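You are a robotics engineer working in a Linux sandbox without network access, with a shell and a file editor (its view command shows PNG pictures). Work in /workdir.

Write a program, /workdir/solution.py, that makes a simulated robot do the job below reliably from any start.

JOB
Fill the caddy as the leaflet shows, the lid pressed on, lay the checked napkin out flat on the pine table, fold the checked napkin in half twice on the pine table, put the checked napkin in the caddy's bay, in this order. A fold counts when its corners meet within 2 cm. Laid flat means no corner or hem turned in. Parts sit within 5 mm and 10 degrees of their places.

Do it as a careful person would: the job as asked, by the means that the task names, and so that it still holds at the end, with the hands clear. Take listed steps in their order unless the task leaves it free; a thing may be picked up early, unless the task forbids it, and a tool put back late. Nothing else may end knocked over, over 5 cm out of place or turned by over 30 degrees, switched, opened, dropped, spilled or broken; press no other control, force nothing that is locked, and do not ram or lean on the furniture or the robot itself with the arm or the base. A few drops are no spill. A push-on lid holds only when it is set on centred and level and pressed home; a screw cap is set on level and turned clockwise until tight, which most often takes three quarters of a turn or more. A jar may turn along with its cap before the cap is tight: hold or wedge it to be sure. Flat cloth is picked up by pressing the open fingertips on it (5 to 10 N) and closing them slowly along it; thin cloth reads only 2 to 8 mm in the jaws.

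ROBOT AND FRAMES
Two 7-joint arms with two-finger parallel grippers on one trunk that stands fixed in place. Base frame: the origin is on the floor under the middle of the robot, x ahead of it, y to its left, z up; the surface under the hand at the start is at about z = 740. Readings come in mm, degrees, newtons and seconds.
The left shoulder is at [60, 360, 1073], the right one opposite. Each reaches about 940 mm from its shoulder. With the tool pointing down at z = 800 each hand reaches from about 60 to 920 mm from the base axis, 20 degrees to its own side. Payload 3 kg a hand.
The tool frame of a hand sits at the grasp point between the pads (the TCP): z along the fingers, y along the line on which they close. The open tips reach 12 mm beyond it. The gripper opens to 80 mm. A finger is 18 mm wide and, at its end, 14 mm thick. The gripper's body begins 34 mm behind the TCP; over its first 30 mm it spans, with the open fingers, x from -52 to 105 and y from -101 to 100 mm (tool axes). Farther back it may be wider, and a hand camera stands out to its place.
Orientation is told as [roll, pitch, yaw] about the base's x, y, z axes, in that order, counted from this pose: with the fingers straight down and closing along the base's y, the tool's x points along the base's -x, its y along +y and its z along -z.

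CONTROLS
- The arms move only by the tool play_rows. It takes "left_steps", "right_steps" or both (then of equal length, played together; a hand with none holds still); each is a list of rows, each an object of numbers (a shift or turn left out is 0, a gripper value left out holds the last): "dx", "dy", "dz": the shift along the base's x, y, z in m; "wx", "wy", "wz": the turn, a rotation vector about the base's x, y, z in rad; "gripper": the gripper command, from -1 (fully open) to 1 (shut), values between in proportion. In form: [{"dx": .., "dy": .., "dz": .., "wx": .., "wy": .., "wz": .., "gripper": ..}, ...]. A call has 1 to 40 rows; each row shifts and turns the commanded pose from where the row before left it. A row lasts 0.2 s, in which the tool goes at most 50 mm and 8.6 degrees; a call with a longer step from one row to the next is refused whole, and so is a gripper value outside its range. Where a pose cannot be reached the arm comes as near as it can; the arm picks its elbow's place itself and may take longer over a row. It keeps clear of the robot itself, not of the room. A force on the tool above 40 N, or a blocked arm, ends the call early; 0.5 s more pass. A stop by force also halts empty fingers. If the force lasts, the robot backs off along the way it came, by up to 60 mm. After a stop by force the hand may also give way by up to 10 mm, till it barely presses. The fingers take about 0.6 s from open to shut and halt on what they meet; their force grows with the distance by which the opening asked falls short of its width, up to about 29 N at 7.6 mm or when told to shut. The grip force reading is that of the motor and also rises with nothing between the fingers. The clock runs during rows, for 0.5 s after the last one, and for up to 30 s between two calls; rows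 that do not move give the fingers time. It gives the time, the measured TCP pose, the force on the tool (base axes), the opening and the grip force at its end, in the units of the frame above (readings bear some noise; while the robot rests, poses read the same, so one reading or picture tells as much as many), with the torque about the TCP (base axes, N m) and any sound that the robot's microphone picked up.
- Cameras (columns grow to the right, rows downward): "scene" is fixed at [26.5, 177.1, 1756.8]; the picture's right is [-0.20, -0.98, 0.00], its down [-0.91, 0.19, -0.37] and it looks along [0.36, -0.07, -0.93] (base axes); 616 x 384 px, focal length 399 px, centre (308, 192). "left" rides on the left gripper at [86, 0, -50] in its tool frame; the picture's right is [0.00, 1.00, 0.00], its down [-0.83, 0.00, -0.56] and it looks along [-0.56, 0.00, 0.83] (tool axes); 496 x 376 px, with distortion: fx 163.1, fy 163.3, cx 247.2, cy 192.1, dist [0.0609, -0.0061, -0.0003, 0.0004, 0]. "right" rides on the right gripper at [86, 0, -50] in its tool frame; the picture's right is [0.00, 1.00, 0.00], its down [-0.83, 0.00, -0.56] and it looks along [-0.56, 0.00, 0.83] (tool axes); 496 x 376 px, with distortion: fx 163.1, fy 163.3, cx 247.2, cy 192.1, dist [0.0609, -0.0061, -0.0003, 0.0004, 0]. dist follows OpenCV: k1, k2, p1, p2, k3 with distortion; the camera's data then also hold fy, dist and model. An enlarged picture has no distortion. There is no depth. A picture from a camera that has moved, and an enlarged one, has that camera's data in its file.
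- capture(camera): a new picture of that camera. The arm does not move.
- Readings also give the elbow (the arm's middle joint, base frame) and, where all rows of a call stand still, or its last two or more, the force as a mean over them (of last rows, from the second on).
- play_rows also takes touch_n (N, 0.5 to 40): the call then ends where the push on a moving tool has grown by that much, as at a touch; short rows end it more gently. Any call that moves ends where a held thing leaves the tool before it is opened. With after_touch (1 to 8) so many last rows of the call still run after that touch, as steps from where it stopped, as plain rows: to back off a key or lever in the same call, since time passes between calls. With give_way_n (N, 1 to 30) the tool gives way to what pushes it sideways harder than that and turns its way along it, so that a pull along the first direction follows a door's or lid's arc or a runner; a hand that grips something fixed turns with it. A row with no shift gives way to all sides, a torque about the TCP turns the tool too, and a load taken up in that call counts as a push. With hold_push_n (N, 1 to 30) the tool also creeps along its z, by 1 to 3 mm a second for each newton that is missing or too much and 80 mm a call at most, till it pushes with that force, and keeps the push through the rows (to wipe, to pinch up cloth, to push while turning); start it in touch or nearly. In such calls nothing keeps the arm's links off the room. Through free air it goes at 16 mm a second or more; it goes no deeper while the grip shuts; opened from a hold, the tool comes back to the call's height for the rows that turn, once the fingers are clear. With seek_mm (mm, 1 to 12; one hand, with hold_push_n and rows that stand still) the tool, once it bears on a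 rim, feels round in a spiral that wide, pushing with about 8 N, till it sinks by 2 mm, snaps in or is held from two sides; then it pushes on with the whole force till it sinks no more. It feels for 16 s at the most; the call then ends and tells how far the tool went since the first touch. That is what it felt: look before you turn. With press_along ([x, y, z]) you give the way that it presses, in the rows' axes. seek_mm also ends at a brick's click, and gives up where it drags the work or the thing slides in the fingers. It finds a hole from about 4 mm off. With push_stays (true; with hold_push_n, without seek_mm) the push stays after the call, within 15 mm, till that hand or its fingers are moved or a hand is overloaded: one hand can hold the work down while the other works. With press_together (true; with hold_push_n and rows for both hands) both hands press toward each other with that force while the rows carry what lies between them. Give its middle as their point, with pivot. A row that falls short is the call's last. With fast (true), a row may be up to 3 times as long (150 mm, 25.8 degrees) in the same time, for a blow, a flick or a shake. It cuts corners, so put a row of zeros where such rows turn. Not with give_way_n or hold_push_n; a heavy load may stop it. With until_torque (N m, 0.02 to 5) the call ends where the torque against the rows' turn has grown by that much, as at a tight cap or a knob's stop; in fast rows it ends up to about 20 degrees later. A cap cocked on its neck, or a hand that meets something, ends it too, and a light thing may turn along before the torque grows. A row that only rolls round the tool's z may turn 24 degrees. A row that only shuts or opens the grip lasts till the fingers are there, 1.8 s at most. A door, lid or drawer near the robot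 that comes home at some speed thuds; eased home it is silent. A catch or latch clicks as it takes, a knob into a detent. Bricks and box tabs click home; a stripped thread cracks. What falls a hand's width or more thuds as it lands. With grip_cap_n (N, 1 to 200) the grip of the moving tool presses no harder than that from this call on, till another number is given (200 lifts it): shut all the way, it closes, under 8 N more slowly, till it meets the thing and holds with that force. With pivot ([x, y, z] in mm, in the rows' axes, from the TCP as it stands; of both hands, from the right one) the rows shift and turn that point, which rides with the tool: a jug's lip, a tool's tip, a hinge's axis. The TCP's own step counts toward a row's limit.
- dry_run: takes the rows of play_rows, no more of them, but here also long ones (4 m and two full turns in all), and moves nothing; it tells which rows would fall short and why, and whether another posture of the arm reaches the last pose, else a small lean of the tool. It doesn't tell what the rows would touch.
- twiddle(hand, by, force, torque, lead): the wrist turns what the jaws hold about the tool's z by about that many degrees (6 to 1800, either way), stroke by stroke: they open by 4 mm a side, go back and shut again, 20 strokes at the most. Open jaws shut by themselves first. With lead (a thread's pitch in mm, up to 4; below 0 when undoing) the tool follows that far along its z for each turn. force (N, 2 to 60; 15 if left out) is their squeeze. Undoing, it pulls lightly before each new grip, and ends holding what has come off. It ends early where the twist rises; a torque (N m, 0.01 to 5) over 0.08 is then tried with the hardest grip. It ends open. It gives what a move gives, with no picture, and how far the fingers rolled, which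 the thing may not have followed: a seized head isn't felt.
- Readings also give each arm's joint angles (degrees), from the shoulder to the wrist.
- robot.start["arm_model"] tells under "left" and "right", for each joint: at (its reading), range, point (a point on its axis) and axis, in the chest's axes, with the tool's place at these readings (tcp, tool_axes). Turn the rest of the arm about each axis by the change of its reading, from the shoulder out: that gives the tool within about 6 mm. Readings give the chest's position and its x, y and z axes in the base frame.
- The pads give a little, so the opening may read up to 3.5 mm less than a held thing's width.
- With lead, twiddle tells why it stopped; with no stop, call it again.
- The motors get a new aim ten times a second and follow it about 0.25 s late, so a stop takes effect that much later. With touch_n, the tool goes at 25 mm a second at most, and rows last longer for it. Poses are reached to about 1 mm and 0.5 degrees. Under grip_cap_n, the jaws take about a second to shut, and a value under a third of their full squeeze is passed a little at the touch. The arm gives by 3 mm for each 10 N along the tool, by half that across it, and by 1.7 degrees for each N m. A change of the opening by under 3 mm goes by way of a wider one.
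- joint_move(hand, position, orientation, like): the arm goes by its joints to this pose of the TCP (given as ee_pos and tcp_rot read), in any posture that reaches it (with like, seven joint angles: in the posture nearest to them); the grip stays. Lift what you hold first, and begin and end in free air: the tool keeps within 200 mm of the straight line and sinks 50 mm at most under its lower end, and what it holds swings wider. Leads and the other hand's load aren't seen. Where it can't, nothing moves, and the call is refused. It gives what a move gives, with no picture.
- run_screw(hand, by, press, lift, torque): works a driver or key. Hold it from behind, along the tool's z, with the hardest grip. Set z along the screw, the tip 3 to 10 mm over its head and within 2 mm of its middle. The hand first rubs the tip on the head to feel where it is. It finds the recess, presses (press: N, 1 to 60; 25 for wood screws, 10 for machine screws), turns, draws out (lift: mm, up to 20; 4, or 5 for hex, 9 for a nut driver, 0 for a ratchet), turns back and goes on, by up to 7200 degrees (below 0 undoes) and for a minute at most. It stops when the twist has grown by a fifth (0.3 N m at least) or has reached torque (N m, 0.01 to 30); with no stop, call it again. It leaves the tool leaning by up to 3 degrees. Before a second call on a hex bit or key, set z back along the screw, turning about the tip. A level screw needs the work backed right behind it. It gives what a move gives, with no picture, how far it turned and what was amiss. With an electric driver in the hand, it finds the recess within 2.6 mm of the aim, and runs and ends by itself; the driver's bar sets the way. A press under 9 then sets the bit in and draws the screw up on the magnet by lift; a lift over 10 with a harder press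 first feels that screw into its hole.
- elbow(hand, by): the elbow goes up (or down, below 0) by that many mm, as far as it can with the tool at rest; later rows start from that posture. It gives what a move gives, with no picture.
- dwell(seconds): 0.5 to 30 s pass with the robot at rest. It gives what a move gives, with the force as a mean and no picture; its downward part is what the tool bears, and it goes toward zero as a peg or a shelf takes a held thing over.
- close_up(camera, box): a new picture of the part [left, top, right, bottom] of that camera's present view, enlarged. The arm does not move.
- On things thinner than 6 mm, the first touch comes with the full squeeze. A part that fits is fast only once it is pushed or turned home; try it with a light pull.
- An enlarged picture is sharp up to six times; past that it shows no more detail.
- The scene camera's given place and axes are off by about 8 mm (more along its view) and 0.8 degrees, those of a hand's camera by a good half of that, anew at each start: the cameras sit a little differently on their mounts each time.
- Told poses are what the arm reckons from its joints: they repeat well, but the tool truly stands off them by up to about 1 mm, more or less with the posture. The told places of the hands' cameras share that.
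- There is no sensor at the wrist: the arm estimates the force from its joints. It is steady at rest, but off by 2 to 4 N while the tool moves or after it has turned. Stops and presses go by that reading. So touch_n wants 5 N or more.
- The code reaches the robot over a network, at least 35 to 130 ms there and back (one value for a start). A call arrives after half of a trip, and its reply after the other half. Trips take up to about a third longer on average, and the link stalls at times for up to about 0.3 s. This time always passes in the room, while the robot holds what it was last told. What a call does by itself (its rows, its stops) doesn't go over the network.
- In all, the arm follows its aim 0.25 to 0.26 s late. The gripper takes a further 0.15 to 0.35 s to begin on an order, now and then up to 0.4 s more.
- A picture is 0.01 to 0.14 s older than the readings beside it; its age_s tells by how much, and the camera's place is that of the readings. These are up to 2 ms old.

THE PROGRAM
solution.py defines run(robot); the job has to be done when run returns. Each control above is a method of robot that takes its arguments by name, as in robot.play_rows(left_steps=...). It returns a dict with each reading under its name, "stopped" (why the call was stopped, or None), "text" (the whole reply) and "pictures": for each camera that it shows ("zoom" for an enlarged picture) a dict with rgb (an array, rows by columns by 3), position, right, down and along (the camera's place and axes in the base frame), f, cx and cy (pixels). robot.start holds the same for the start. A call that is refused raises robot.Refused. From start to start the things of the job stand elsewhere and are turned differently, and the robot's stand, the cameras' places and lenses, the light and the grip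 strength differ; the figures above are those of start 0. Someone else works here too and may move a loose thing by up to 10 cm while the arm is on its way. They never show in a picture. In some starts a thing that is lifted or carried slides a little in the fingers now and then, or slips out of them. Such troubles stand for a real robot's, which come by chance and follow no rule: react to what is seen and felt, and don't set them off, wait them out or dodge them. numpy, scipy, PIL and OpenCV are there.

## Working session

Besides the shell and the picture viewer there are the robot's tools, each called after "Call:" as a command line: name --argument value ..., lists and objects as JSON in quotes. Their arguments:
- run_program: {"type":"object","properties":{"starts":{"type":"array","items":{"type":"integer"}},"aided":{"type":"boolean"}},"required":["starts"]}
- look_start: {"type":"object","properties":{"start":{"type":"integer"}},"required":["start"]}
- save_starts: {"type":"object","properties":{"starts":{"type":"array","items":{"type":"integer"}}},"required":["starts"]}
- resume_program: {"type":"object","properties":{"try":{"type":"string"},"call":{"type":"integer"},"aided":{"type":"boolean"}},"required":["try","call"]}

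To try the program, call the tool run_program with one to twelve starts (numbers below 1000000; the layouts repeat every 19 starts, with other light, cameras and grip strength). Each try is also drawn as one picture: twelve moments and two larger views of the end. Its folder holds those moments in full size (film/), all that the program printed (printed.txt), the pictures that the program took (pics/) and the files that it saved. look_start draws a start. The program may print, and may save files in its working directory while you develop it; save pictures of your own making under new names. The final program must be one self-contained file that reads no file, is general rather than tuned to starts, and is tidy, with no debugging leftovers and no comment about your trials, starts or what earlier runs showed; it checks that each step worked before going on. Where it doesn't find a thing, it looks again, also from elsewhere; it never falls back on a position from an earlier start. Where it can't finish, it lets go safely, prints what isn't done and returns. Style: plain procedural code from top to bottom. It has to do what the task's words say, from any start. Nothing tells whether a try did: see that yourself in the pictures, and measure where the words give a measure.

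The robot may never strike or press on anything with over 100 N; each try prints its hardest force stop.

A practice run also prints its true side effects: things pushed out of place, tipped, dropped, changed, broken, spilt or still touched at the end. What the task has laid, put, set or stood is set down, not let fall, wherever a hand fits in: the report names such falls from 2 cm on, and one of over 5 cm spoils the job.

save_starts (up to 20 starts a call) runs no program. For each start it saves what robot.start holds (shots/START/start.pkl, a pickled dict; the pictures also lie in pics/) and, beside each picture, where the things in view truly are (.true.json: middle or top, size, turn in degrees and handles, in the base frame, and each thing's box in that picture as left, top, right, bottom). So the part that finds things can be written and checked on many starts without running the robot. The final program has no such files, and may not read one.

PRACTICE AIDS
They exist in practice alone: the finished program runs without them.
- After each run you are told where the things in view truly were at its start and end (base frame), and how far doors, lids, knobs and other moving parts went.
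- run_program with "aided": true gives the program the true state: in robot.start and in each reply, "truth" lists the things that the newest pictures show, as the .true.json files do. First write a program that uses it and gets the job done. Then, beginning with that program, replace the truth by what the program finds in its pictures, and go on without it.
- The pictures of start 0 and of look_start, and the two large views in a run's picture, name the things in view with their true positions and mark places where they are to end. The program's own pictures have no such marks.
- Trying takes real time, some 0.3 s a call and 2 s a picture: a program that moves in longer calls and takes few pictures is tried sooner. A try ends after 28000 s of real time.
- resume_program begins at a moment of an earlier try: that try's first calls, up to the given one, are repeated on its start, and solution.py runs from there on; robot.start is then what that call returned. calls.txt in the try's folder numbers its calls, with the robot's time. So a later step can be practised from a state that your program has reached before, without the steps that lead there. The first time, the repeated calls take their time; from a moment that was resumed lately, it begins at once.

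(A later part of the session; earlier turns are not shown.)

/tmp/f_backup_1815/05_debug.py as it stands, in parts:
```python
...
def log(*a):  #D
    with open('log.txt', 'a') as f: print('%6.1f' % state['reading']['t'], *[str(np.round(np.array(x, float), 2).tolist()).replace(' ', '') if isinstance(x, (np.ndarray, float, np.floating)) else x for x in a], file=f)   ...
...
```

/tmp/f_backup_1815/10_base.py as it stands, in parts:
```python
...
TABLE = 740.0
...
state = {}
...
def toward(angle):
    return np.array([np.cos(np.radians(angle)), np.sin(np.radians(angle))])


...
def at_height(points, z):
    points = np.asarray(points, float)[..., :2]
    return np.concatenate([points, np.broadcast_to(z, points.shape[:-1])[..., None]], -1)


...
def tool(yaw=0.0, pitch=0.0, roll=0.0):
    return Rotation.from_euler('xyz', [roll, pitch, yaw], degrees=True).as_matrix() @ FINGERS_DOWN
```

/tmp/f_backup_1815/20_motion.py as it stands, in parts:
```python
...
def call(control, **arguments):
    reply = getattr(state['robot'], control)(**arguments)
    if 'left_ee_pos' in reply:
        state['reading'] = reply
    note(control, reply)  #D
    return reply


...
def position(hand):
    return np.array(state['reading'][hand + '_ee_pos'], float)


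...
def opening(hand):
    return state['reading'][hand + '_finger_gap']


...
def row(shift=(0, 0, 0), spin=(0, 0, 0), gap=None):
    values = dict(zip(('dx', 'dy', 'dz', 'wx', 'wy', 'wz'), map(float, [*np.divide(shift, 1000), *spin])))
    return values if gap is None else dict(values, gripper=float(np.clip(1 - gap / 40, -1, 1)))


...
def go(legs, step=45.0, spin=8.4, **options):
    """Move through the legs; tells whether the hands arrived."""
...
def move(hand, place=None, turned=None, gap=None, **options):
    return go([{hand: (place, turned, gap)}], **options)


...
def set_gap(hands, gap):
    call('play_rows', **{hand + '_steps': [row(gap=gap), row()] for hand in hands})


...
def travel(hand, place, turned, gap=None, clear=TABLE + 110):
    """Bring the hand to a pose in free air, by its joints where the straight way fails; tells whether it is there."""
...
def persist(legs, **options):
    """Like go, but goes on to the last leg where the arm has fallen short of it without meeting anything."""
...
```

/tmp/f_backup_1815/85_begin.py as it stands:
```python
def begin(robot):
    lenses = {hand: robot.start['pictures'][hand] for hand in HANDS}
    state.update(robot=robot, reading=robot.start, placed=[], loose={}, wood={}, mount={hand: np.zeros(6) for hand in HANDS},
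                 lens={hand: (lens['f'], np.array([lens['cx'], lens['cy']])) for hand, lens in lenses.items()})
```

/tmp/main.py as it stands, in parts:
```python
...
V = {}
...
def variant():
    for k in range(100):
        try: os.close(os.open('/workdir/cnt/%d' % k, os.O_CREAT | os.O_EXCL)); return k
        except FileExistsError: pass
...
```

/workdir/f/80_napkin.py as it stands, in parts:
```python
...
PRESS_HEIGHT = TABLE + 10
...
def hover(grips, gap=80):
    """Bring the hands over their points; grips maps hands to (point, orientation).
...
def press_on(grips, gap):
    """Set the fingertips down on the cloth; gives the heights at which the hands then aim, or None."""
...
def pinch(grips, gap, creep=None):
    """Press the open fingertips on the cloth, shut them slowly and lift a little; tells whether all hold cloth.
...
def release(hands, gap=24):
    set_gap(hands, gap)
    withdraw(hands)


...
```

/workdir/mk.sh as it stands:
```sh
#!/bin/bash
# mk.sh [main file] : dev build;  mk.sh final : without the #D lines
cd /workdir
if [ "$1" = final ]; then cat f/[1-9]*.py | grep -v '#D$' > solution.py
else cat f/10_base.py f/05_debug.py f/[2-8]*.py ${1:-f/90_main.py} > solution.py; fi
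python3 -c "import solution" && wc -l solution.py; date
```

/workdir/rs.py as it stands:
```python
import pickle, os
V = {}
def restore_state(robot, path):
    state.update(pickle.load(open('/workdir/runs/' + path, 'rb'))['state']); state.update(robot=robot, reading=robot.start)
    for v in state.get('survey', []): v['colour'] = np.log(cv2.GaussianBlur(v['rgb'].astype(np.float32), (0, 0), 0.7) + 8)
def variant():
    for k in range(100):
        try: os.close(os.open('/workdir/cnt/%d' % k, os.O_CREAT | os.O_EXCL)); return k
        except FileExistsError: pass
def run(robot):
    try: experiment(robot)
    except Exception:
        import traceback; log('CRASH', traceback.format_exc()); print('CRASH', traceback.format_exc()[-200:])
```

```bash
cd /workdir && cat > x13.py <<'EOF'
def truth_corner():
    call('close_up', camera='left', box=[60, 60, 436, 345])
    c = np.array(state['truth']['checked napkin']['own_corners']); return c[np.argmax(c[:, 1] - c[:, 0])][:2]
def trial(k, point, yaw, creep, tag):
    global press_depth
    lean = {3: 15, 4: -15, 9: 15}.get(k, 0)
    turned = tool(yaw, lean)
    grips = {'left': (point - 12 * turned[:2, 2], turned)}
    hover(grips)
    if k == 5: call('elbow', hand='left', by=-120)
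    if k == 6: press_depth = lambda hand: 0.6
    gap = 34 if creep else 42
    step = at_height(1.9 * toward(yaw + 90) * creep, 0)
    t0, n0 = state['reading']['t'], V.get('stops', 0)
    if k in (0, 3, 4, 5, 6):
        pinch(grips, gap, {'left': step[:2]})
    elif k == 7:
        press_on(grips, gap)
        for _ in range(8): log('F', call('dwell', seconds=0.5)['left_contact_force'], position('left'))
    else:
        force = {1: 6, 2: 10, 8: 4, 9: 6, 10: 6, 11: 8}[k]
        persist([{'left': (at_height(grips['left'][0], TABLE + h), turned, gap)} for h in (45, 24, 24, 24)], step=20)
        go([{'left': (at_height(grips['left'][0], PRESS_HEIGHT + 5),)}] + [{'left': ()}] * 2, step=3)
        widths = [*np.linspace(gap, 0, int(gap / 4 + 0.5) + 1)[1:], 0]
        rows = [row(step, gap=w) for w in widths]
        if k >= 10:
            call('play_rows', left_steps=[row()] * 6 + rows, hold_push_n=force)
        else:
            call('play_rows', left_steps=[row()] * 6, hold_push_n=force)
            call('play_rows', left_steps=rows, hold_push_n=force)
        set_gap(['left'], 0)
        move('left', at_height(position('left'), PRESS_HEIGHT + 20), step=10)
    log('RESULT', k, tag, 'gap', opening('left'), 'time', state['reading']['t'] - t0, state['reading'].get('stops so far'))
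    release(['left'])
def experiment(robot):
    begin(robot); state['truth'] = {t['name']: t for t in robot.start['truth']}
    k = variant()
    travel('left', np.array([450, 400, 950.]), tool(-30), 80)
    tip = truth_corner()
    trial(k, np.array([300., 570]), -50, 1, 'bare')
    trial(k, tip + 14 * toward(-55), -55, 0, 'corner')
    trial(k, np.array([315., 580]), -50, 1, 'bare')
    trial(k, tip + 55 * toward(-55), -90, 1, 'cloth')
EOF
rm -f cnt/*; cat rs.py x13.py > /tmp/main.py; ./mk.sh /tmp/main.py
```

```text
1824 solution.py
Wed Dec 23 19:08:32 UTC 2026
```

Call:
run_program --starts '[0,19,38,57,76,95,114,133,152,171,190,209]' --aided true

```text
start 0: the program ran to its end; ended at 71 s after 42 calls; force stops 2, the hardest at 40 N; side effects: none; picture: runs/063_start0/film.png
truly, at the start (base frame, mm): supper caddy middle [495.0, -41.0, 755.0], turned -90.0 degrees; chili shaker middle [261.0, 58.0, 772.0], turned -145.0 degrees; salt shaker middle [364.0, 163.0, 772.0], turned 178.0 degrees; pepper shaker middle [347.0, 3.0, 784.0], turned -169.0 degrees; butter pot middle [286.0, 191.0, 761.0], turned -9.0 degrees; butter pot lid middle [310.0, -243.0, 753.0], turned 76.0 degrees; checked napkin middle [447.0, 365.0, 754.0], its own corners [[479.0, 393.0, 741.0], [528.0, 325.0, 746.0], [481.0, 238.0, 741.0], [339.0, 461.0, 741.0]], 33% lying open; pine table top [645.0, 250.0, 740.0], turned 90.0 degrees; caddy's bay top [495.0, -5.0, 746.0], turned 90.0 degrees; shaker board middle [320.0, -35.0, 746.0], turned -90.0 degrees; caddy leaflet middle [846.0, 238.0, 873.0], turned -90.0 degrees
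truly, at the end (base frame, mm): supper caddy middle [495.0, -41.0, 755.0], turned -90.0 degrees; chili shaker middle [261.0, 58.0, 772.0], turned -145.0 degrees; salt shaker middle [364.0, 163.0, 772.0], turned 178.0 degrees; pepper shaker middle [347.0, 3.0, 784.0], turned -169.0 degrees; butter pot middle [286.0, 191.0, 761.0], turned -9.0 degrees; butter pot lid middle [310.0, -243.0, 753.0], turned 76.0 degrees; checked napkin middle [448.0, 367.0, 753.0], its own corners [[479.0, 393.0, 741.0], [528.0, 325.0, 746.0], [481.0, 238.0, 741.0], [338.0, 466.0, 741.0]], 33% lying open; pine table top [645.0, 250.0, 740.0], turned 90.0 degrees; caddy's bay top [495.0, -5.0, 746.0], turned 90.0 degrees; shaker board middle [320.0, -35.0, 746.0], turned -90.0 degrees; caddy leaflet middle [846.0, 238.0, 873.0], turned -90.0 degrees

start 19: the program ran to its end; ended at 61 s after 42 calls; force stops 5, the hardest at 40 N; side effects: none; picture: runs/063_start19/film.png
truly, at the start (base frame, mm): supper caddy middle [495.0, -41.0, 755.0], turned -90.0 degrees; chili shaker middle [261.0, 58.0, 772.0], turned -145.0 degrees; salt shaker middle [364.0, 163.0, 772.0], turned 178.0 degrees; pepper shaker middle [347.0, 3.0, 784.0], turned -169.0 degrees; butter pot middle [286.0, 191.0, 761.0], turned -9.0 degrees; butter pot lid middle [310.0, -243.0, 753.0], turned 76.0 degrees; checked napkin middle [447.0, 365.0, 754.0], its own corners [[479.0, 393.0, 741.0], [528.0, 325.0, 746.0], [481.0, 238.0, 741.0], [339.0, 461.0, 741.0]], 33% lying open; pine table top [645.0, 250.0, 740.0], turned 90.0 degrees; caddy's bay top [495.0, -5.0, 746.0], turned 90.0 degrees; shaker board middle [320.0, -35.0, 746.0], turned -90.0 degrees
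truly, at the end (base frame, mm): supper caddy middle [495.0, -41.0, 755.0], turned -90.0 degrees; chili shaker middle [261.0, 58.0, 772.0], turned -145.0 degrees; salt shaker middle [364.0, 163.0, 772.0], turned 178.0 degrees; pepper shaker middle [347.0, 3.0, 784.0], turned -169.0 degrees; butter pot middle [286.0, 191.0, 761.0], turned -9.0 degrees; butter pot lid middle [310.0, -243.0, 753.0], turned 76.0 degrees; checked napkin middle [448.0, 366.0, 754.0], its own corners [[479.0, 393.0, 741.0], [528.0, 325.0, 746.0], [482.0, 237.0, 741.0], [356.0, 464.0, 741.0]], 32% lying open; pine table top [645.0, 250.0, 740.0], turned 90.0 degrees; caddy's bay top [495.0, -5.0, 746.0], turned 90.0 degrees; shaker board middle [320.0, -35.0, 746.0], turned -90.0 degrees

start 38: the program ran to its end; ended at 122 s after 78 calls; force stops 17, the hardest at 40 N; side effects: none; picture: runs/063_start38/film.png
truly, at the start (base frame, mm): supper caddy middle [495.0, -41.0, 755.0], turned -90.0 degrees; chili shaker middle [261.0, 58.0, 772.0], turned -145.0 degrees; salt shaker middle [364.0, 163.0, 772.0], turned 178.0 degrees; pepper shaker middle [347.0, 3.0, 784.0], turned -169.0 degrees; butter pot middle [286.0, 191.0, 761.0], turned -9.0 degrees; butter pot lid middle [310.0, -243.0, 753.0], turned 76.0 degrees; checked napkin middle [447.0, 365.0, 754.0], its own corners [[478.0, 394.0, 741.0], [528.0, 325.0, 746.0], [481.0, 238.0, 741.0], [339.0, 461.0, 741.0]], 33% lying open; pine table top [645.0, 250.0, 740.0], turned 90.0 degrees; caddy's bay top [495.0, -5.0, 746.0], turned 90.0 degrees; shaker board middle [320.0, -35.0, 746.0], turned -90.0 degrees; caddy leaflet middle [846.0, 238.0, 873.0], turned -90.0 degrees
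truly, at the end (base frame, mm): supper caddy middle [495.0, -41.0, 755.0], turned -90.0 degrees; chili shaker middle [261.0, 58.0, 772.0], turned -145.0 degrees; salt shaker middle [364.0, 163.0, 772.0], turned 178.0 degrees; pepper shaker middle [347.0, 3.0, 784.0], turned -169.0 degrees; butter pot middle [286.0, 191.0, 761.0], turned -9.0 degrees; butter pot lid middle [310.0, -243.0, 753.0], turned 76.0 degrees; checked napkin middle [450.0, 368.0, 754.0], its own corners [[478.0, 394.0, 741.0], [528.0, 325.0, 746.0], [481.0, 237.0, 741.0], [378.0, 454.0, 743.0]], 31% lying open; pine table top [645.0, 250.0, 740.0], turned 90.0 degrees; caddy's bay top [495.0, -5.0, 746.0], turned 90.0 degrees; shaker board middle [320.0, -35.0, 746.0], turned -90.0 degrees; caddy leaflet middle [846.0, 238.0, 873.0], turned -90.0 degrees

start 57: the program ran to its end; ended at 103 s after 69 calls; force stops 18, the hardest at 40 N; side effects: none; picture: runs/063_start57/film.png
truly, at the start (base frame, mm): supper caddy middle [495.0, -41.0, 755.0], turned -90.0 degrees; chili shaker middle [261.0, 58.0, 772.0], turned -145.0 degrees; salt shaker middle [364.0, 163.0, 772.0], turned 178.0 degrees; pepper shaker middle [347.0, 3.0, 784.0], turned -169.0 degrees; butter pot middle [286.0, 191.0, 761.0], turned -9.0 degrees; butter pot lid middle [310.0, -243.0, 753.0], turned 76.0 degrees; checked napkin middle [447.0, 365.0, 754.0], its own corners [[478.0, 394.0, 741.0], [528.0, 325.0, 746.0], [481.0, 238.0, 741.0], [339.0, 461.0, 741.0]], 33% lying open; pine table top [645.0, 250.0, 740.0], turned 90.0 degrees; caddy's bay top [495.0, -5.0, 746.0], turned 90.0 degrees; shaker board middle [320.0, -35.0, 746.0], turned -90.0 degrees; caddy leaflet middle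 [846.0, 238.0, 873.0], turned -90.0 degrees
truly, at the end (base frame, mm): supper caddy middle [495.0, -41.0, 755.0], turned -90.0 degrees; chili shaker middle [261.0, 58.0, 772.0], turned -145.0 degrees; salt shaker middle [364.0, 163.0, 772.0], turned 178.0 degrees; pepper shaker middle [347.0, 3.0, 784.0], turned -169.0 degrees; butter pot middle [286.0, 191.0, 761.0], turned -9.0 degrees; butter pot lid middle [310.0, -243.0, 753.0], turned 76.0 degrees; checked napkin middle [445.0, 364.0, 753.0], its own corners [[478.0, 394.0, 741.0], [528.0, 325.0, 746.0], [484.0, 237.0, 741.0], [315.0, 451.0, 741.0]], 36% lying open; pine table top [645.0, 250.0, 740.0], turned 90.0 degrees; caddy's bay top [495.0, -5.0, 746.0], turned 90.0 degrees; shaker board middle [320.0, -35.0, 746.0], turned -90.0 degrees

start 76: the program ran to its end; ended at 69 s after 38 calls; force stops 4, the hardest at 40 N; side effects: none; picture: runs/063_start76/film.png
truly, at the start (base frame, mm): supper caddy middle [495.0, -41.0, 755.0], turned -90.0 degrees; chili shaker middle [261.0, 58.0, 772.0], turned -145.0 degrees; salt shaker middle [364.0, 163.0, 772.0], turned 178.0 degrees; pepper shaker middle [347.0, 3.0, 784.0], turned -169.0 degrees; butter pot middle [286.0, 191.0, 761.0], turned -9.0 degrees; butter pot lid middle [310.0, -243.0, 753.0], turned 76.0 degrees; checked napkin middle [447.0, 365.0, 754.0], its own corners [[479.0, 393.0, 741.0], [528.0, 325.0, 746.0], [481.0, 238.0, 741.0], [339.0, 461.0, 741.0]], 33% lying open; pine table top [645.0, 250.0, 740.0], turned 90.0 degrees; caddy's bay top [495.0, -5.0, 746.0], turned 90.0 degrees; caddy leaflet middle [846.0, 238.0, 873.0], turned -90.0 degrees; shaker board middle [320.0, -35.0, 746.0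], turned -90.0 degrees
truly, at the end (base frame, mm): supper caddy middle [495.0, -41.0, 755.0], turned -90.0 degrees; chili shaker middle [261.0, 58.0, 772.0], turned -145.0 degrees; salt shaker middle [364.0, 163.0, 772.0], turned 178.0 degrees; pepper shaker middle [347.0, 3.0, 784.0], turned -169.0 degrees; butter pot middle [286.0, 191.0, 761.0], turned -9.0 degrees; butter pot lid middle [310.0, -243.0, 753.0], turned 76.0 degrees; checked napkin middle [446.0, 365.0, 754.0], its own corners [[479.0, 393.0, 741.0], [528.0, 325.0, 746.0], [482.0, 237.0, 741.0], [325.0, 460.0, 741.0]], 34% lying open; pine table top [645.0, 250.0, 740.0], turned 90.0 degrees; caddy's bay top [495.0, -5.0, 746.0], turned 90.0 degrees; caddy leaflet middle [846.0, 238.0, 873.0], turned -90.0 degrees; shaker board middle [320.0, -35.0, 746.0], turned -90.0 degrees

start 95: the program ran to its end; ended at 93 s after 65 calls; force stops 11, the hardest at 47 N; side effects: none; picture: runs/063_start95/film.png
truly, at the start (base frame, mm): supper caddy middle [495.0, -41.0, 755.0], turned -90.0 degrees; chili shaker middle [261.0, 58.0, 772.0], turned -145.0 degrees; salt shaker middle [364.0, 163.0, 772.0], turned 178.0 degrees; pepper shaker middle [347.0, 3.0, 784.0], turned -169.0 degrees; butter pot middle [286.0, 191.0, 761.0], turned -9.0 degrees; butter pot lid middle [310.0, -243.0, 753.0], turned 76.0 degrees; checked napkin middle [447.0, 365.0, 754.0], its own corners [[479.0, 393.0, 741.0], [528.0, 325.0, 746.0], [481.0, 238.0, 741.0], [339.0, 461.0, 741.0]], 33% lying open; pine table top [645.0, 250.0, 740.0], turned 90.0 degrees; caddy's bay top [495.0, -5.0, 746.0], turned 90.0 degrees; shaker board middle [320.0, -35.0, 746.0], turned -90.0 degrees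; caddy leaflet middle [846.0, 238.0, 873.0], turned -90.0 degrees
truly, at the end (base frame, mm): supper caddy middle [495.0, -41.0, 755.0], turned -90.0 degrees; chili shaker middle [261.0, 58.0, 772.0], turned -145.0 degrees; salt shaker middle [364.0, 163.0, 772.0], turned 178.0 degrees; pepper shaker middle [347.0, 3.0, 784.0], turned -169.0 degrees; butter pot middle [286.0, 191.0, 761.0], turned -9.0 degrees; butter pot lid middle [310.0, -243.0, 753.0], turned 76.0 degrees; checked napkin middle [448.0, 368.0, 754.0], its own corners [[479.0, 393.0, 741.0], [528.0, 325.0, 746.0], [481.0, 238.0, 741.0], [346.0, 469.0, 741.0]], 33% lying open; pine table top [645.0, 250.0, 740.0], turned 90.0 degrees; caddy's bay top [495.0, -5.0, 746.0], turned 90.0 degrees; shaker board middle [320.0, -35.0, 746.0], turned -90.0 degrees; caddy leaflet middle [846.0, 238.0, 873.0], turned -90.0 degrees

start 114: the program ran to its end; ended at 83 s after 49 calls; force stops 6, the hardest at 40 N; side effects: none; picture: runs/063_start114/film.png
truly, at the start (base frame, mm): supper caddy middle [495.0, -41.0, 755.0], turned -90.0 degrees; chili shaker middle [261.0, 58.0, 772.0], turned -145.0 degrees; salt shaker middle [364.0, 163.0, 772.0], turned 178.0 degrees; pepper shaker middle [347.0, 3.0, 784.0], turned -169.0 degrees; butter pot middle [286.0, 191.0, 761.0], turned -9.0 degrees; butter pot lid middle [310.0, -243.0, 753.0], turned 76.0 degrees; checked napkin middle [447.0, 365.0, 754.0], its own corners [[479.0, 393.0, 741.0], [528.0, 325.0, 746.0], [481.0, 238.0, 741.0], [339.0, 461.0, 741.0]], 33% lying open; pine table top [645.0, 250.0, 740.0], turned 90.0 degrees; caddy's bay top [495.0, -5.0, 746.0], turned 90.0 degrees; shaker board middle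 [320.0, -35.0, 746.0], turned -90.0 degrees
truly, at the end (base frame, mm): supper caddy middle [495.0, -41.0, 755.0], turned -90.0 degrees; chili shaker middle [261.0, 58.0, 772.0], turned -145.0 degrees; salt shaker middle [364.0, 163.0, 772.0], turned 178.0 degrees; pepper shaker middle [347.0, 3.0, 784.0], turned -169.0 degrees; butter pot middle [286.0, 191.0, 761.0], turned -9.0 degrees; butter pot lid middle [310.0, -243.0, 753.0], turned 76.0 degrees; checked napkin middle [447.0, 368.0, 754.0], its own corners [[479.0, 393.0, 741.0], [528.0, 325.0, 746.0], [481.0, 238.0, 741.0], [348.0, 475.0, 741.0]], 34% lying open; pine table top [645.0, 250.0, 740.0], turned 90.0 degrees; caddy's bay top [495.0, -5.0, 746.0], turned 90.0 degrees; shaker board middle [320.0, -35.0, 746.0], turned -90.0 degrees

start 133: the program ran to its end; ended at 69 s after 42 calls; force stops 3, the hardest at 40 N; side effects: none; picture: runs/063_start133/film.png
truly, at the start (base frame, mm): supper caddy middle [495.0, -41.0, 755.0], turned -90.0 degrees; chili shaker middle [261.0, 58.0, 772.0], turned -145.0 degrees; salt shaker middle [364.0, 163.0, 772.0], turned 178.0 degrees; pepper shaker middle [347.0, 3.0, 784.0], turned -169.0 degrees; butter pot middle [286.0, 191.0, 761.0], turned -9.0 degrees; butter pot lid middle [310.0, -243.0, 753.0], turned 76.0 degrees; checked napkin middle [447.0, 365.0, 754.0], its own corners [[479.0, 393.0, 741.0], [528.0, 325.0, 746.0], [481.0, 238.0, 741.0], [339.0, 461.0, 741.0]], 33% lying open; pine table top [645.0, 250.0, 740.0], turned 90.0 degrees; caddy's bay top [495.0, -5.0, 746.0], turned 90.0 degrees; caddy leaflet middle [846.0, 238.0, 873.0], turned -90.0 degrees; shaker board middle [320.0, -35.0, 746.0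], turned -90.0 degrees
truly, at the end (base frame, mm): supper caddy middle [495.0, -41.0, 755.0], turned -90.0 degrees; chili shaker middle [261.0, 58.0, 772.0], turned -145.0 degrees; salt shaker middle [364.0, 163.0, 772.0], turned 178.0 degrees; pepper shaker middle [347.0, 3.0, 784.0], turned -169.0 degrees; butter pot middle [286.0, 191.0, 761.0], turned -9.0 degrees; butter pot lid middle [310.0, -243.0, 753.0], turned 76.0 degrees; checked napkin middle [448.0, 368.0, 754.0], its own corners [[479.0, 393.0, 741.0], [529.0, 325.0, 746.0], [481.0, 238.0, 741.0], [346.0, 471.0, 741.0]], 33% lying open; pine table top [645.0, 250.0, 740.0], turned 90.0 degrees; caddy's bay top [495.0, -5.0, 746.0], turned 90.0 degrees; caddy leaflet middle [846.0, 238.0, 873.0], turned -90.0 degrees; shaker board middle [320.0, -35.0, 746.0], turned -90.0 degrees

start 152: the program ran to its end; ended at 69 s after 38 calls; force stops 1, the hardest at 40 N; side effects: none; picture: runs/063_start152/film.png
truly, at the start (base frame, mm): supper caddy middle [495.0, -41.0, 755.0], turned -90.0 degrees; chili shaker middle [261.0, 58.0, 772.0], turned -145.0 degrees; salt shaker middle [364.0, 163.0, 772.0], turned 178.0 degrees; pepper shaker middle [347.0, 3.0, 784.0], turned -169.0 degrees; butter pot middle [286.0, 191.0, 761.0], turned -9.0 degrees; butter pot lid middle [310.0, -243.0, 753.0], turned 76.0 degrees; checked napkin middle [447.0, 365.0, 754.0], its own corners [[478.0, 394.0, 741.0], [528.0, 325.0, 746.0], [481.0, 238.0, 741.0], [339.0, 461.0, 741.0]], 33% lying open; pine table top [645.0, 250.0, 740.0], turned 90.0 degrees; caddy's bay top [495.0, -5.0, 746.0], turned 90.0 degrees; caddy leaflet middle [846.0, 238.0, 873.0], turned -90.0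 degrees; shaker board middle [320.0, -35.0, 746.0], turned -90.0 degrees
truly, at the end (base frame, mm): supper caddy middle [495.0, -41.0, 755.0], turned -90.0 degrees; chili shaker middle [261.0, 58.0, 772.0], turned -145.0 degrees; salt shaker middle [364.0, 163.0, 772.0], turned 178.0 degrees; pepper shaker middle [347.0, 3.0, 784.0], turned -169.0 degrees; butter pot middle [286.0, 191.0, 761.0], turned -9.0 degrees; butter pot lid middle [310.0, -243.0, 753.0], turned 76.0 degrees; checked napkin middle [447.0, 367.0, 754.0], its own corners [[478.0, 394.0, 741.0], [528.0, 325.0, 746.0], [481.0, 238.0, 741.0], [336.0, 469.0, 741.0]], 34% lying open; pine table top [645.0, 250.0, 740.0], turned 90.0 degrees; caddy's bay top [495.0, -5.0, 746.0], turned 90.0 degrees; caddy leaflet middle [846.0, 238.0, 873.0], turned -90.0 degrees; shaker board middle [320.0, -35.0, 746.0], turned -90.0 degrees

start 171: the program ran to its end; ended at 100 s after 63 calls; force stops 8, the hardest at 40 N; side effects: none; picture: runs/063_start171/film.png
truly, at the start (base frame, mm): supper caddy middle [495.0, -41.0, 755.0], turned -90.0 degrees; chili shaker middle [261.0, 58.0, 772.0], turned -145.0 degrees; salt shaker middle [364.0, 163.0, 772.0], turned 178.0 degrees; pepper shaker middle [347.0, 3.0, 784.0], turned -169.0 degrees; butter pot middle [286.0, 191.0, 761.0], turned -9.0 degrees; butter pot lid middle [310.0, -243.0, 753.0], turned 76.0 degrees; checked napkin middle [447.0, 365.0, 754.0], its own corners [[479.0, 393.0, 741.0], [528.0, 325.0, 746.0], [481.0, 238.0, 741.0], [339.0, 461.0, 741.0]], 33% lying open; pine table top [645.0, 250.0, 740.0], turned 90.0 degrees; caddy's bay top [495.0, -5.0, 746.0], turned 90.0 degrees; shaker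 board middle [320.0, -35.0, 746.0], turned -90.0 degrees; caddy leaflet middle [846.0, 238.0, 873.0], turned -90.0 degrees
truly, at the end (base frame, mm): supper caddy middle [495.0, -41.0, 755.0], turned -90.0 degrees; chili shaker middle [261.0, 58.0, 772.0], turned -145.0 degrees; salt shaker middle [364.0, 163.0, 772.0], turned 178.0 degrees; pepper shaker middle [347.0, 3.0, 784.0], turned -169.0 degrees; butter pot middle [286.0, 191.0, 761.0], turned -9.0 degrees; butter pot lid middle [310.0, -243.0, 753.0], turned 76.0 degrees; checked napkin middle [449.0, 367.0, 754.0], its own corners [[479.0, 393.0, 741.0], [528.0, 325.0, 746.0], [481.0, 238.0, 741.0], [353.0, 456.0, 741.0]], 30% lying open; pine table top [645.0, 250.0, 740.0], turned 90.0 degrees; caddy's bay top [495.0, -5.0, 746.0], turned 90.0 degrees; shaker board middle [320.0, -35.0, 746.0], turned -90.0 degrees; caddy leaflet middle [846.0, 238.0, 873.0], turned -90.0 degrees

start 190: the program ran to its end; ended at 80 s after 60 calls; force stops 3, the hardest at 40 N; side effects: none; picture: runs/063_start190/film.png
truly, at the start (base frame, mm): supper caddy middle [495.0, -41.0, 755.0], turned -90.0 degrees; chili shaker middle [261.0, 58.0, 772.0], turned -145.0 degrees; salt shaker middle [364.0, 163.0, 772.0], turned 178.0 degrees; pepper shaker middle [347.0, 3.0, 784.0], turned -169.0 degrees; butter pot middle [286.0, 191.0, 761.0], turned -9.0 degrees; butter pot lid middle [310.0, -243.0, 753.0], turned 76.0 degrees; checked napkin middle [447.0, 365.0, 754.0], its own corners [[479.0, 393.0, 741.0], [528.0, 325.0, 746.0], [481.0, 238.0, 741.0], [339.0, 461.0, 741.0]], 33% lying open; pine table top [645.0, 250.0, 740.0], turned 90.0 degrees; caddy's bay top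 [495.0, -5.0, 746.0], turned 90.0 degrees; caddy leaflet middle [846.0, 238.0, 873.0], turned -90.0 degrees; shaker board middle [320.0, -35.0, 746.0], turned -90.0 degrees
truly, at the end (base frame, mm): supper caddy middle [495.0, -41.0, 755.0], turned -90.0 degrees; chili shaker middle [261.0, 58.0, 772.0], turned -145.0 degrees; salt shaker middle [364.0, 163.0, 772.0], turned 178.0 degrees; pepper shaker middle [347.0, 3.0, 784.0], turned -169.0 degrees; butter pot middle [286.0, 191.0, 761.0], turned -9.0 degrees; butter pot lid middle [310.0, -243.0, 753.0], turned 76.0 degrees; checked napkin middle [446.0, 365.0, 754.0], its own corners [[479.0, 393.0, 741.0], [528.0, 325.0, 746.0], [481.0, 238.0, 741.0], [332.0, 460.0, 741.0]], 34% lying open; pine table top [645.0, 250.0, 740.0], turned 90.0 degrees; caddy's bay top [495.0, -5.0, 746.0], turned 90.0 degrees; caddy leaflet middle [846.0, 238.0, 873.0], turned -90.0 degrees; shaker board middle [320.0, -35.0, 746.0], turned -90.0 degrees

start 209: the program ran to its end; ended at 67 s after 42 calls; force stops 2, the hardest at 40 N; side effects: none; picture: runs/063_start209/film.png
truly, at the start (base frame, mm): supper caddy middle [495.0, -41.0, 755.0], turned -90.0 degrees; chili shaker middle [261.0, 58.0, 772.0], turned -145.0 degrees; salt shaker middle [364.0, 163.0, 772.0], turned 178.0 degrees; pepper shaker middle [347.0, 3.0, 784.0], turned -169.0 degrees; butter pot middle [286.0, 191.0, 761.0], turned -9.0 degrees; butter pot lid middle [310.0, -243.0, 753.0], turned 76.0 degrees; checked napkin middle [447.0, 365.0, 754.0], its own corners [[479.0, 393.0, 741.0], [528.0, 325.0, 746.0], [481.0, 238.0, 741.0], [339.0, 461.0, 741.0]], 33% lying open; pine table top [645.0, 250.0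, 740.0], turned 90.0 degrees; caddy's bay top [495.0, -5.0, 746.0], turned 90.0 degrees; shaker board middle [320.0, -35.0, 746.0], turned -90.0 degrees; caddy leaflet middle [846.0, 238.0, 873.0], turned -90.0 degrees
truly, at the end (base frame, mm): supper caddy middle [495.0, -41.0, 755.0], turned -90.0 degrees; chili shaker middle [261.0, 58.0, 772.0], turned -145.0 degrees; salt shaker middle [364.0, 163.0, 772.0], turned 178.0 degrees; pepper shaker middle [347.0, 3.0, 784.0], turned -169.0 degrees; butter pot middle [286.0, 191.0, 761.0], turned -9.0 degrees; butter pot lid middle [310.0, -243.0, 753.0], turned 76.0 degrees; checked napkin middle [449.0, 368.0, 754.0], its own corners [[479.0, 393.0, 741.0], [528.0, 325.0, 746.0], [481.0, 238.0, 741.0], [356.0, 473.0, 742.0]], 33% lying open; pine table top [645.0, 250.0, 740.0], turned 90.0 degrees; caddy's bay top [495.0, -5.0, 746.0], turned 90.0 degrees; shaker board middle [320.0, -35.0, 746.0], turned -90.0 degrees; caddy leaflet middle [846.0, 238.0, 873.0], turned -90.0 degrees
```

```bash
cd /workdir; for d in runs/063*; do grep RESULT $d/log.txt | awk '{k=$3; s=s sprintf(" | %s g%s t%d st%s", $4,$6,$8,$9)} END{print k, s}'; done | sort -n; d=$(grep -l "RESULT 7" runs/063*/log.txt); grep " F \|passed" $d | cut -c1-110 | head -24;  d=$(grep -l "RESULT 1 " runs/063*/log.txt); sed -n 3,22p $d | cut -c1-250
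```

```text
0  | bare g0.0 t14 st2, | corner g0.0 t34 st12, | bare g0.0 t13 st13, | cloth g0.0 t15 st18,
1  | bare g0.0 t8 st1, | corner g0.0 t12 st1, | bare g0.0 t10 st2, | cloth g0.0 t10 st2,
2  | bare g33.6 t7 st2, | corner g0.0 t9 st4, | bare g0.0 t8 st5, | cloth g2.0 t9 st5,
3  | bare g0.0 t25 st6, | corner g1.8 t12 st6, | bare g0.0 t16 st10, | cloth g1.8 t13 st11,
4  | bare g0.0 t15 st2, | corner g1.2 t17 st4, | bare g0.0 t25 st10, | cloth g2.1 t32 st17,
5  | bare g0.0 t21 st5, | corner g1.7 t11 st5, | bare g0.0 t15 st8, | cloth g1.8 t8 st8,
6  | bare g0.0 t15 st3, | corner g0.0 t16 st5, | bare g0.0 t12 st6, | cloth g1.6 t8 st6,
7  | bare g33.7 t13 st1, | corner g41.8 t13 st2, | bare g34.0 t13 st3, | cloth g34.4 t12 st3,
8  | bare g0.0 t8 st1, | corner g0.0 t13 st1, | bare g0.0 t8 st2, | cloth g1.7 t9 st2,
9  | bare g0.0 t8 st1, | corner g1.8 t13 st1, | bare g0.0 t8 st3, | cloth g1.6 t10 st3,
10  | bare g0.0 t8 st1, | corner g0.0 t12 st1, | bare g0.0 t9 st1, | cloth g0.0 t9 st1,
11  | bare g0.0 t8 st1, | corner g0.0 t14 st2, | bare g0.0 t8 st3, | cloth g0.0 t7 st4,
   8.2    #6 L[299.9,569.5,752.5][0.0,0.0,-50.0] F[3.3,-2.0,1.2] g33.7 j-40,18,4 row 6 (left hand): force pass
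  10.7 F [3.2, -2.9, 4.0] [300.0,569.6,752.3]
  11.7 F [3.1, -2.5, 3.9] [300.0,569.6,752.3]
  12.8 F [3.2, -2.9, 4.0] [300.0,569.6,752.3]
  13.8 F [3.3, -2.7, 4.2] [300.0,569.6,752.3]
  14.9 F [3.0, -2.6, 4.3] [300.0,569.6,752.3]
  15.9 F [3.2, -2.8, 4.1] [300.0,569.6,752.3]
  17.0 F [3.0, -2.5, 4.1] [300.0,569.6,752.3]
  18.1 F [3.2, -2.5, 4.1] [300.0,569.6,752.3]
  19.1    #16 L[300.2,569.6,752.5][0.0,0.0,-50.1] F[-0.1,-2.0,0.3] g23.7 j-40,18,4 row 1 (left hand): force pa
  31.2 F [1.8, 1.1, 2.1] [347.6,449.5,754.1]
  32.3 F [0.0, 2.5, 18.8] [347.6,449.3,753.5]
  33.3 F [3.0, 0.2, 1.4] [347.7,449.4,754.0]
  34.4 F [1.5, -1.1, 4.1] [347.4,449.2,753.7]
  35.4 F [3.7, -1.4, -0.1] [347.6,449.4,753.7]
  36.5 F [0.6, -1.7, 0.2] [347.2,449.1,753.9]
  37.5 F [-0.7, -2.0, 9.7] [347.5,449.3,753.4]
  38.6 F [-0.1, -3.0, -0.5] [347.3,448.9,754.1]
  39.6    #30 L[347.7,449.1,754.9][0.0,-0.2,-55.1] F[2.5,-2.0,1.6] g24.1 j-18,16,4 row 1 (left hand): force pa
  50.9 F [-1.0, -2.9, 5.5] [315.0,580.3,752.3]
  52.0 F [-0.8, -3.0, 5.4] [315.1,580.3,752.3]
  53.0 F [-0.7, -3.2, 5.5] [315.1,580.3,752.3]
  54.1 F [-0.8, -2.8, 5.4] [315.1,580.3,752.3]
  55.1 F [-1.0, -3.0, 5.3] [315.1,580.3,752.3]
   5.0    #4 L[299.1,569.6,804.9][0.0,0.1,-49.7] F[-2.6,3.4,2.5] g80.2 j-12,4,-24  
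   6.7    #5 L[300.7,570.7,764.2][-0.2,-0.1,-50.2] F[-0.1,2.1,0.6] g33.8 j-32,15,0  
   8.5    #6 L[299.6,569.9,754.4][-0.2,-0.1,-50.2] F[-1.4,3.0,0.3] g33.8 j-36,18,4  
  10.3    #7 L[299.8,569.5,752.0][-0.1,0.0,-50.2] F[-2.4,2.0,7.2] g33.8 j-37,18,5  
  11.4    #8 L[301.2,570.6,752.2][-0.1,0.0,-50.3] F[-1.0,1.2,0.1] g22.4 j-37,18,5 row 3 (left hand): force passed its limit at 40 N (the readings are from after the stop) {'stops so far': '1, the hardest at 40 N', 'stopped in row 3 (left hand)': 'the
  12.8    #9 L[301.2,570.7,752.3][-0.1,0.0,-50.3] F[-0.6,0.8,0.4] g0.0 j-37,18,5  {'stops so far': '1, the hardest at 40 N'}
  13.9    #10 L[301.4,570.3,770.1][-0.1,0.0,-50.2] F[-1.9,2.8,-0.8] g0.0 j-29,13,-2  {'stops so far': '1, the hardest at 40 N'}
  13.9 RESULT 1 bare gap 0.0 time 8.9 1, the hardest at 40 N
  15.3    #11 L[301.4,570.2,770.0][-0.1,0.0,-50.2] F[-1.5,2.9,-1.2] g23.9 j-29,13,-2  {'stops so far': '1, the hardest at 40 N'}
  16.7    #12 L[301.7,570.4,850.1][-0.1,0.0,-50.2] F[-2.0,1.9,0.2] g23.9 j-11,-9,-34  {'stops so far': '1, the hardest at 40 N'}
  18.7    #13 L[461.0,484.9,819.9][-0.1,-0.1,-55.1] F[-1.3,1.7,1.8] g79.8 j3,11,-18  {'stops so far': '1, the hardest at 40 N'}
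  20.0    #14 L[346.3,448.8,804.6][0.2,-0.1,-55.0] F[-1.3,2.0,2.7] g79.8 j5,2,-19  {'stops so far': '1, the hardest at 40 N'}
  21.6    #15 L[347.2,450.5,763.9][-0.2,0.1,-55.0] F[-0.1,3.0,0.7] g41.8 j-14,14,5  {'stops so far': '1, the hardest at 40 N'}
  23.2    #16 L[347.3,448.9,755.4][-0.2,0.1,-55.0] F[-1.6,3.7,1.5] g41.8 j-17,17,8  {'stops so far': '1, the hardest at 40 N'}
  25.0    #17 L[346.8,449.4,753.3][-0.4,0.1,-55.0] F[-1.3,2.5,3.0] g41.8 j-18,17,9  {'stops so far': '1, the hardest at 40 N'}
  30.4    #18 L[346.5,448.9,753.4][0.0,-0.1,-55.1] F[-0.4,1.0,5.7] g0.0 j-19,17,10  {'stops so far': '1, the hardest at 40 N'}
  31.4    #19   {'stops so far': '1, the hardest at 40 N'}
  32.5    #20 L[346.3,449.5,769.4][0.0,-0.1,-55.1] F[-2.2,3.5,0.0] g0.0 j-13,12,5  {'stops so far': '1, the hardest at 40 N'}
  32.5 RESULT 1 corner gap 0.0 time 12.5 1, the hardest at 40 N
  33.9    #21 L[346.5,449.5,769.5][0.0,-0.1,-55.1] F[-2.8,2.9,0.4] g23.9 j-13,12,4  {'stops so far': '1, the hardest at 40 N'}
```

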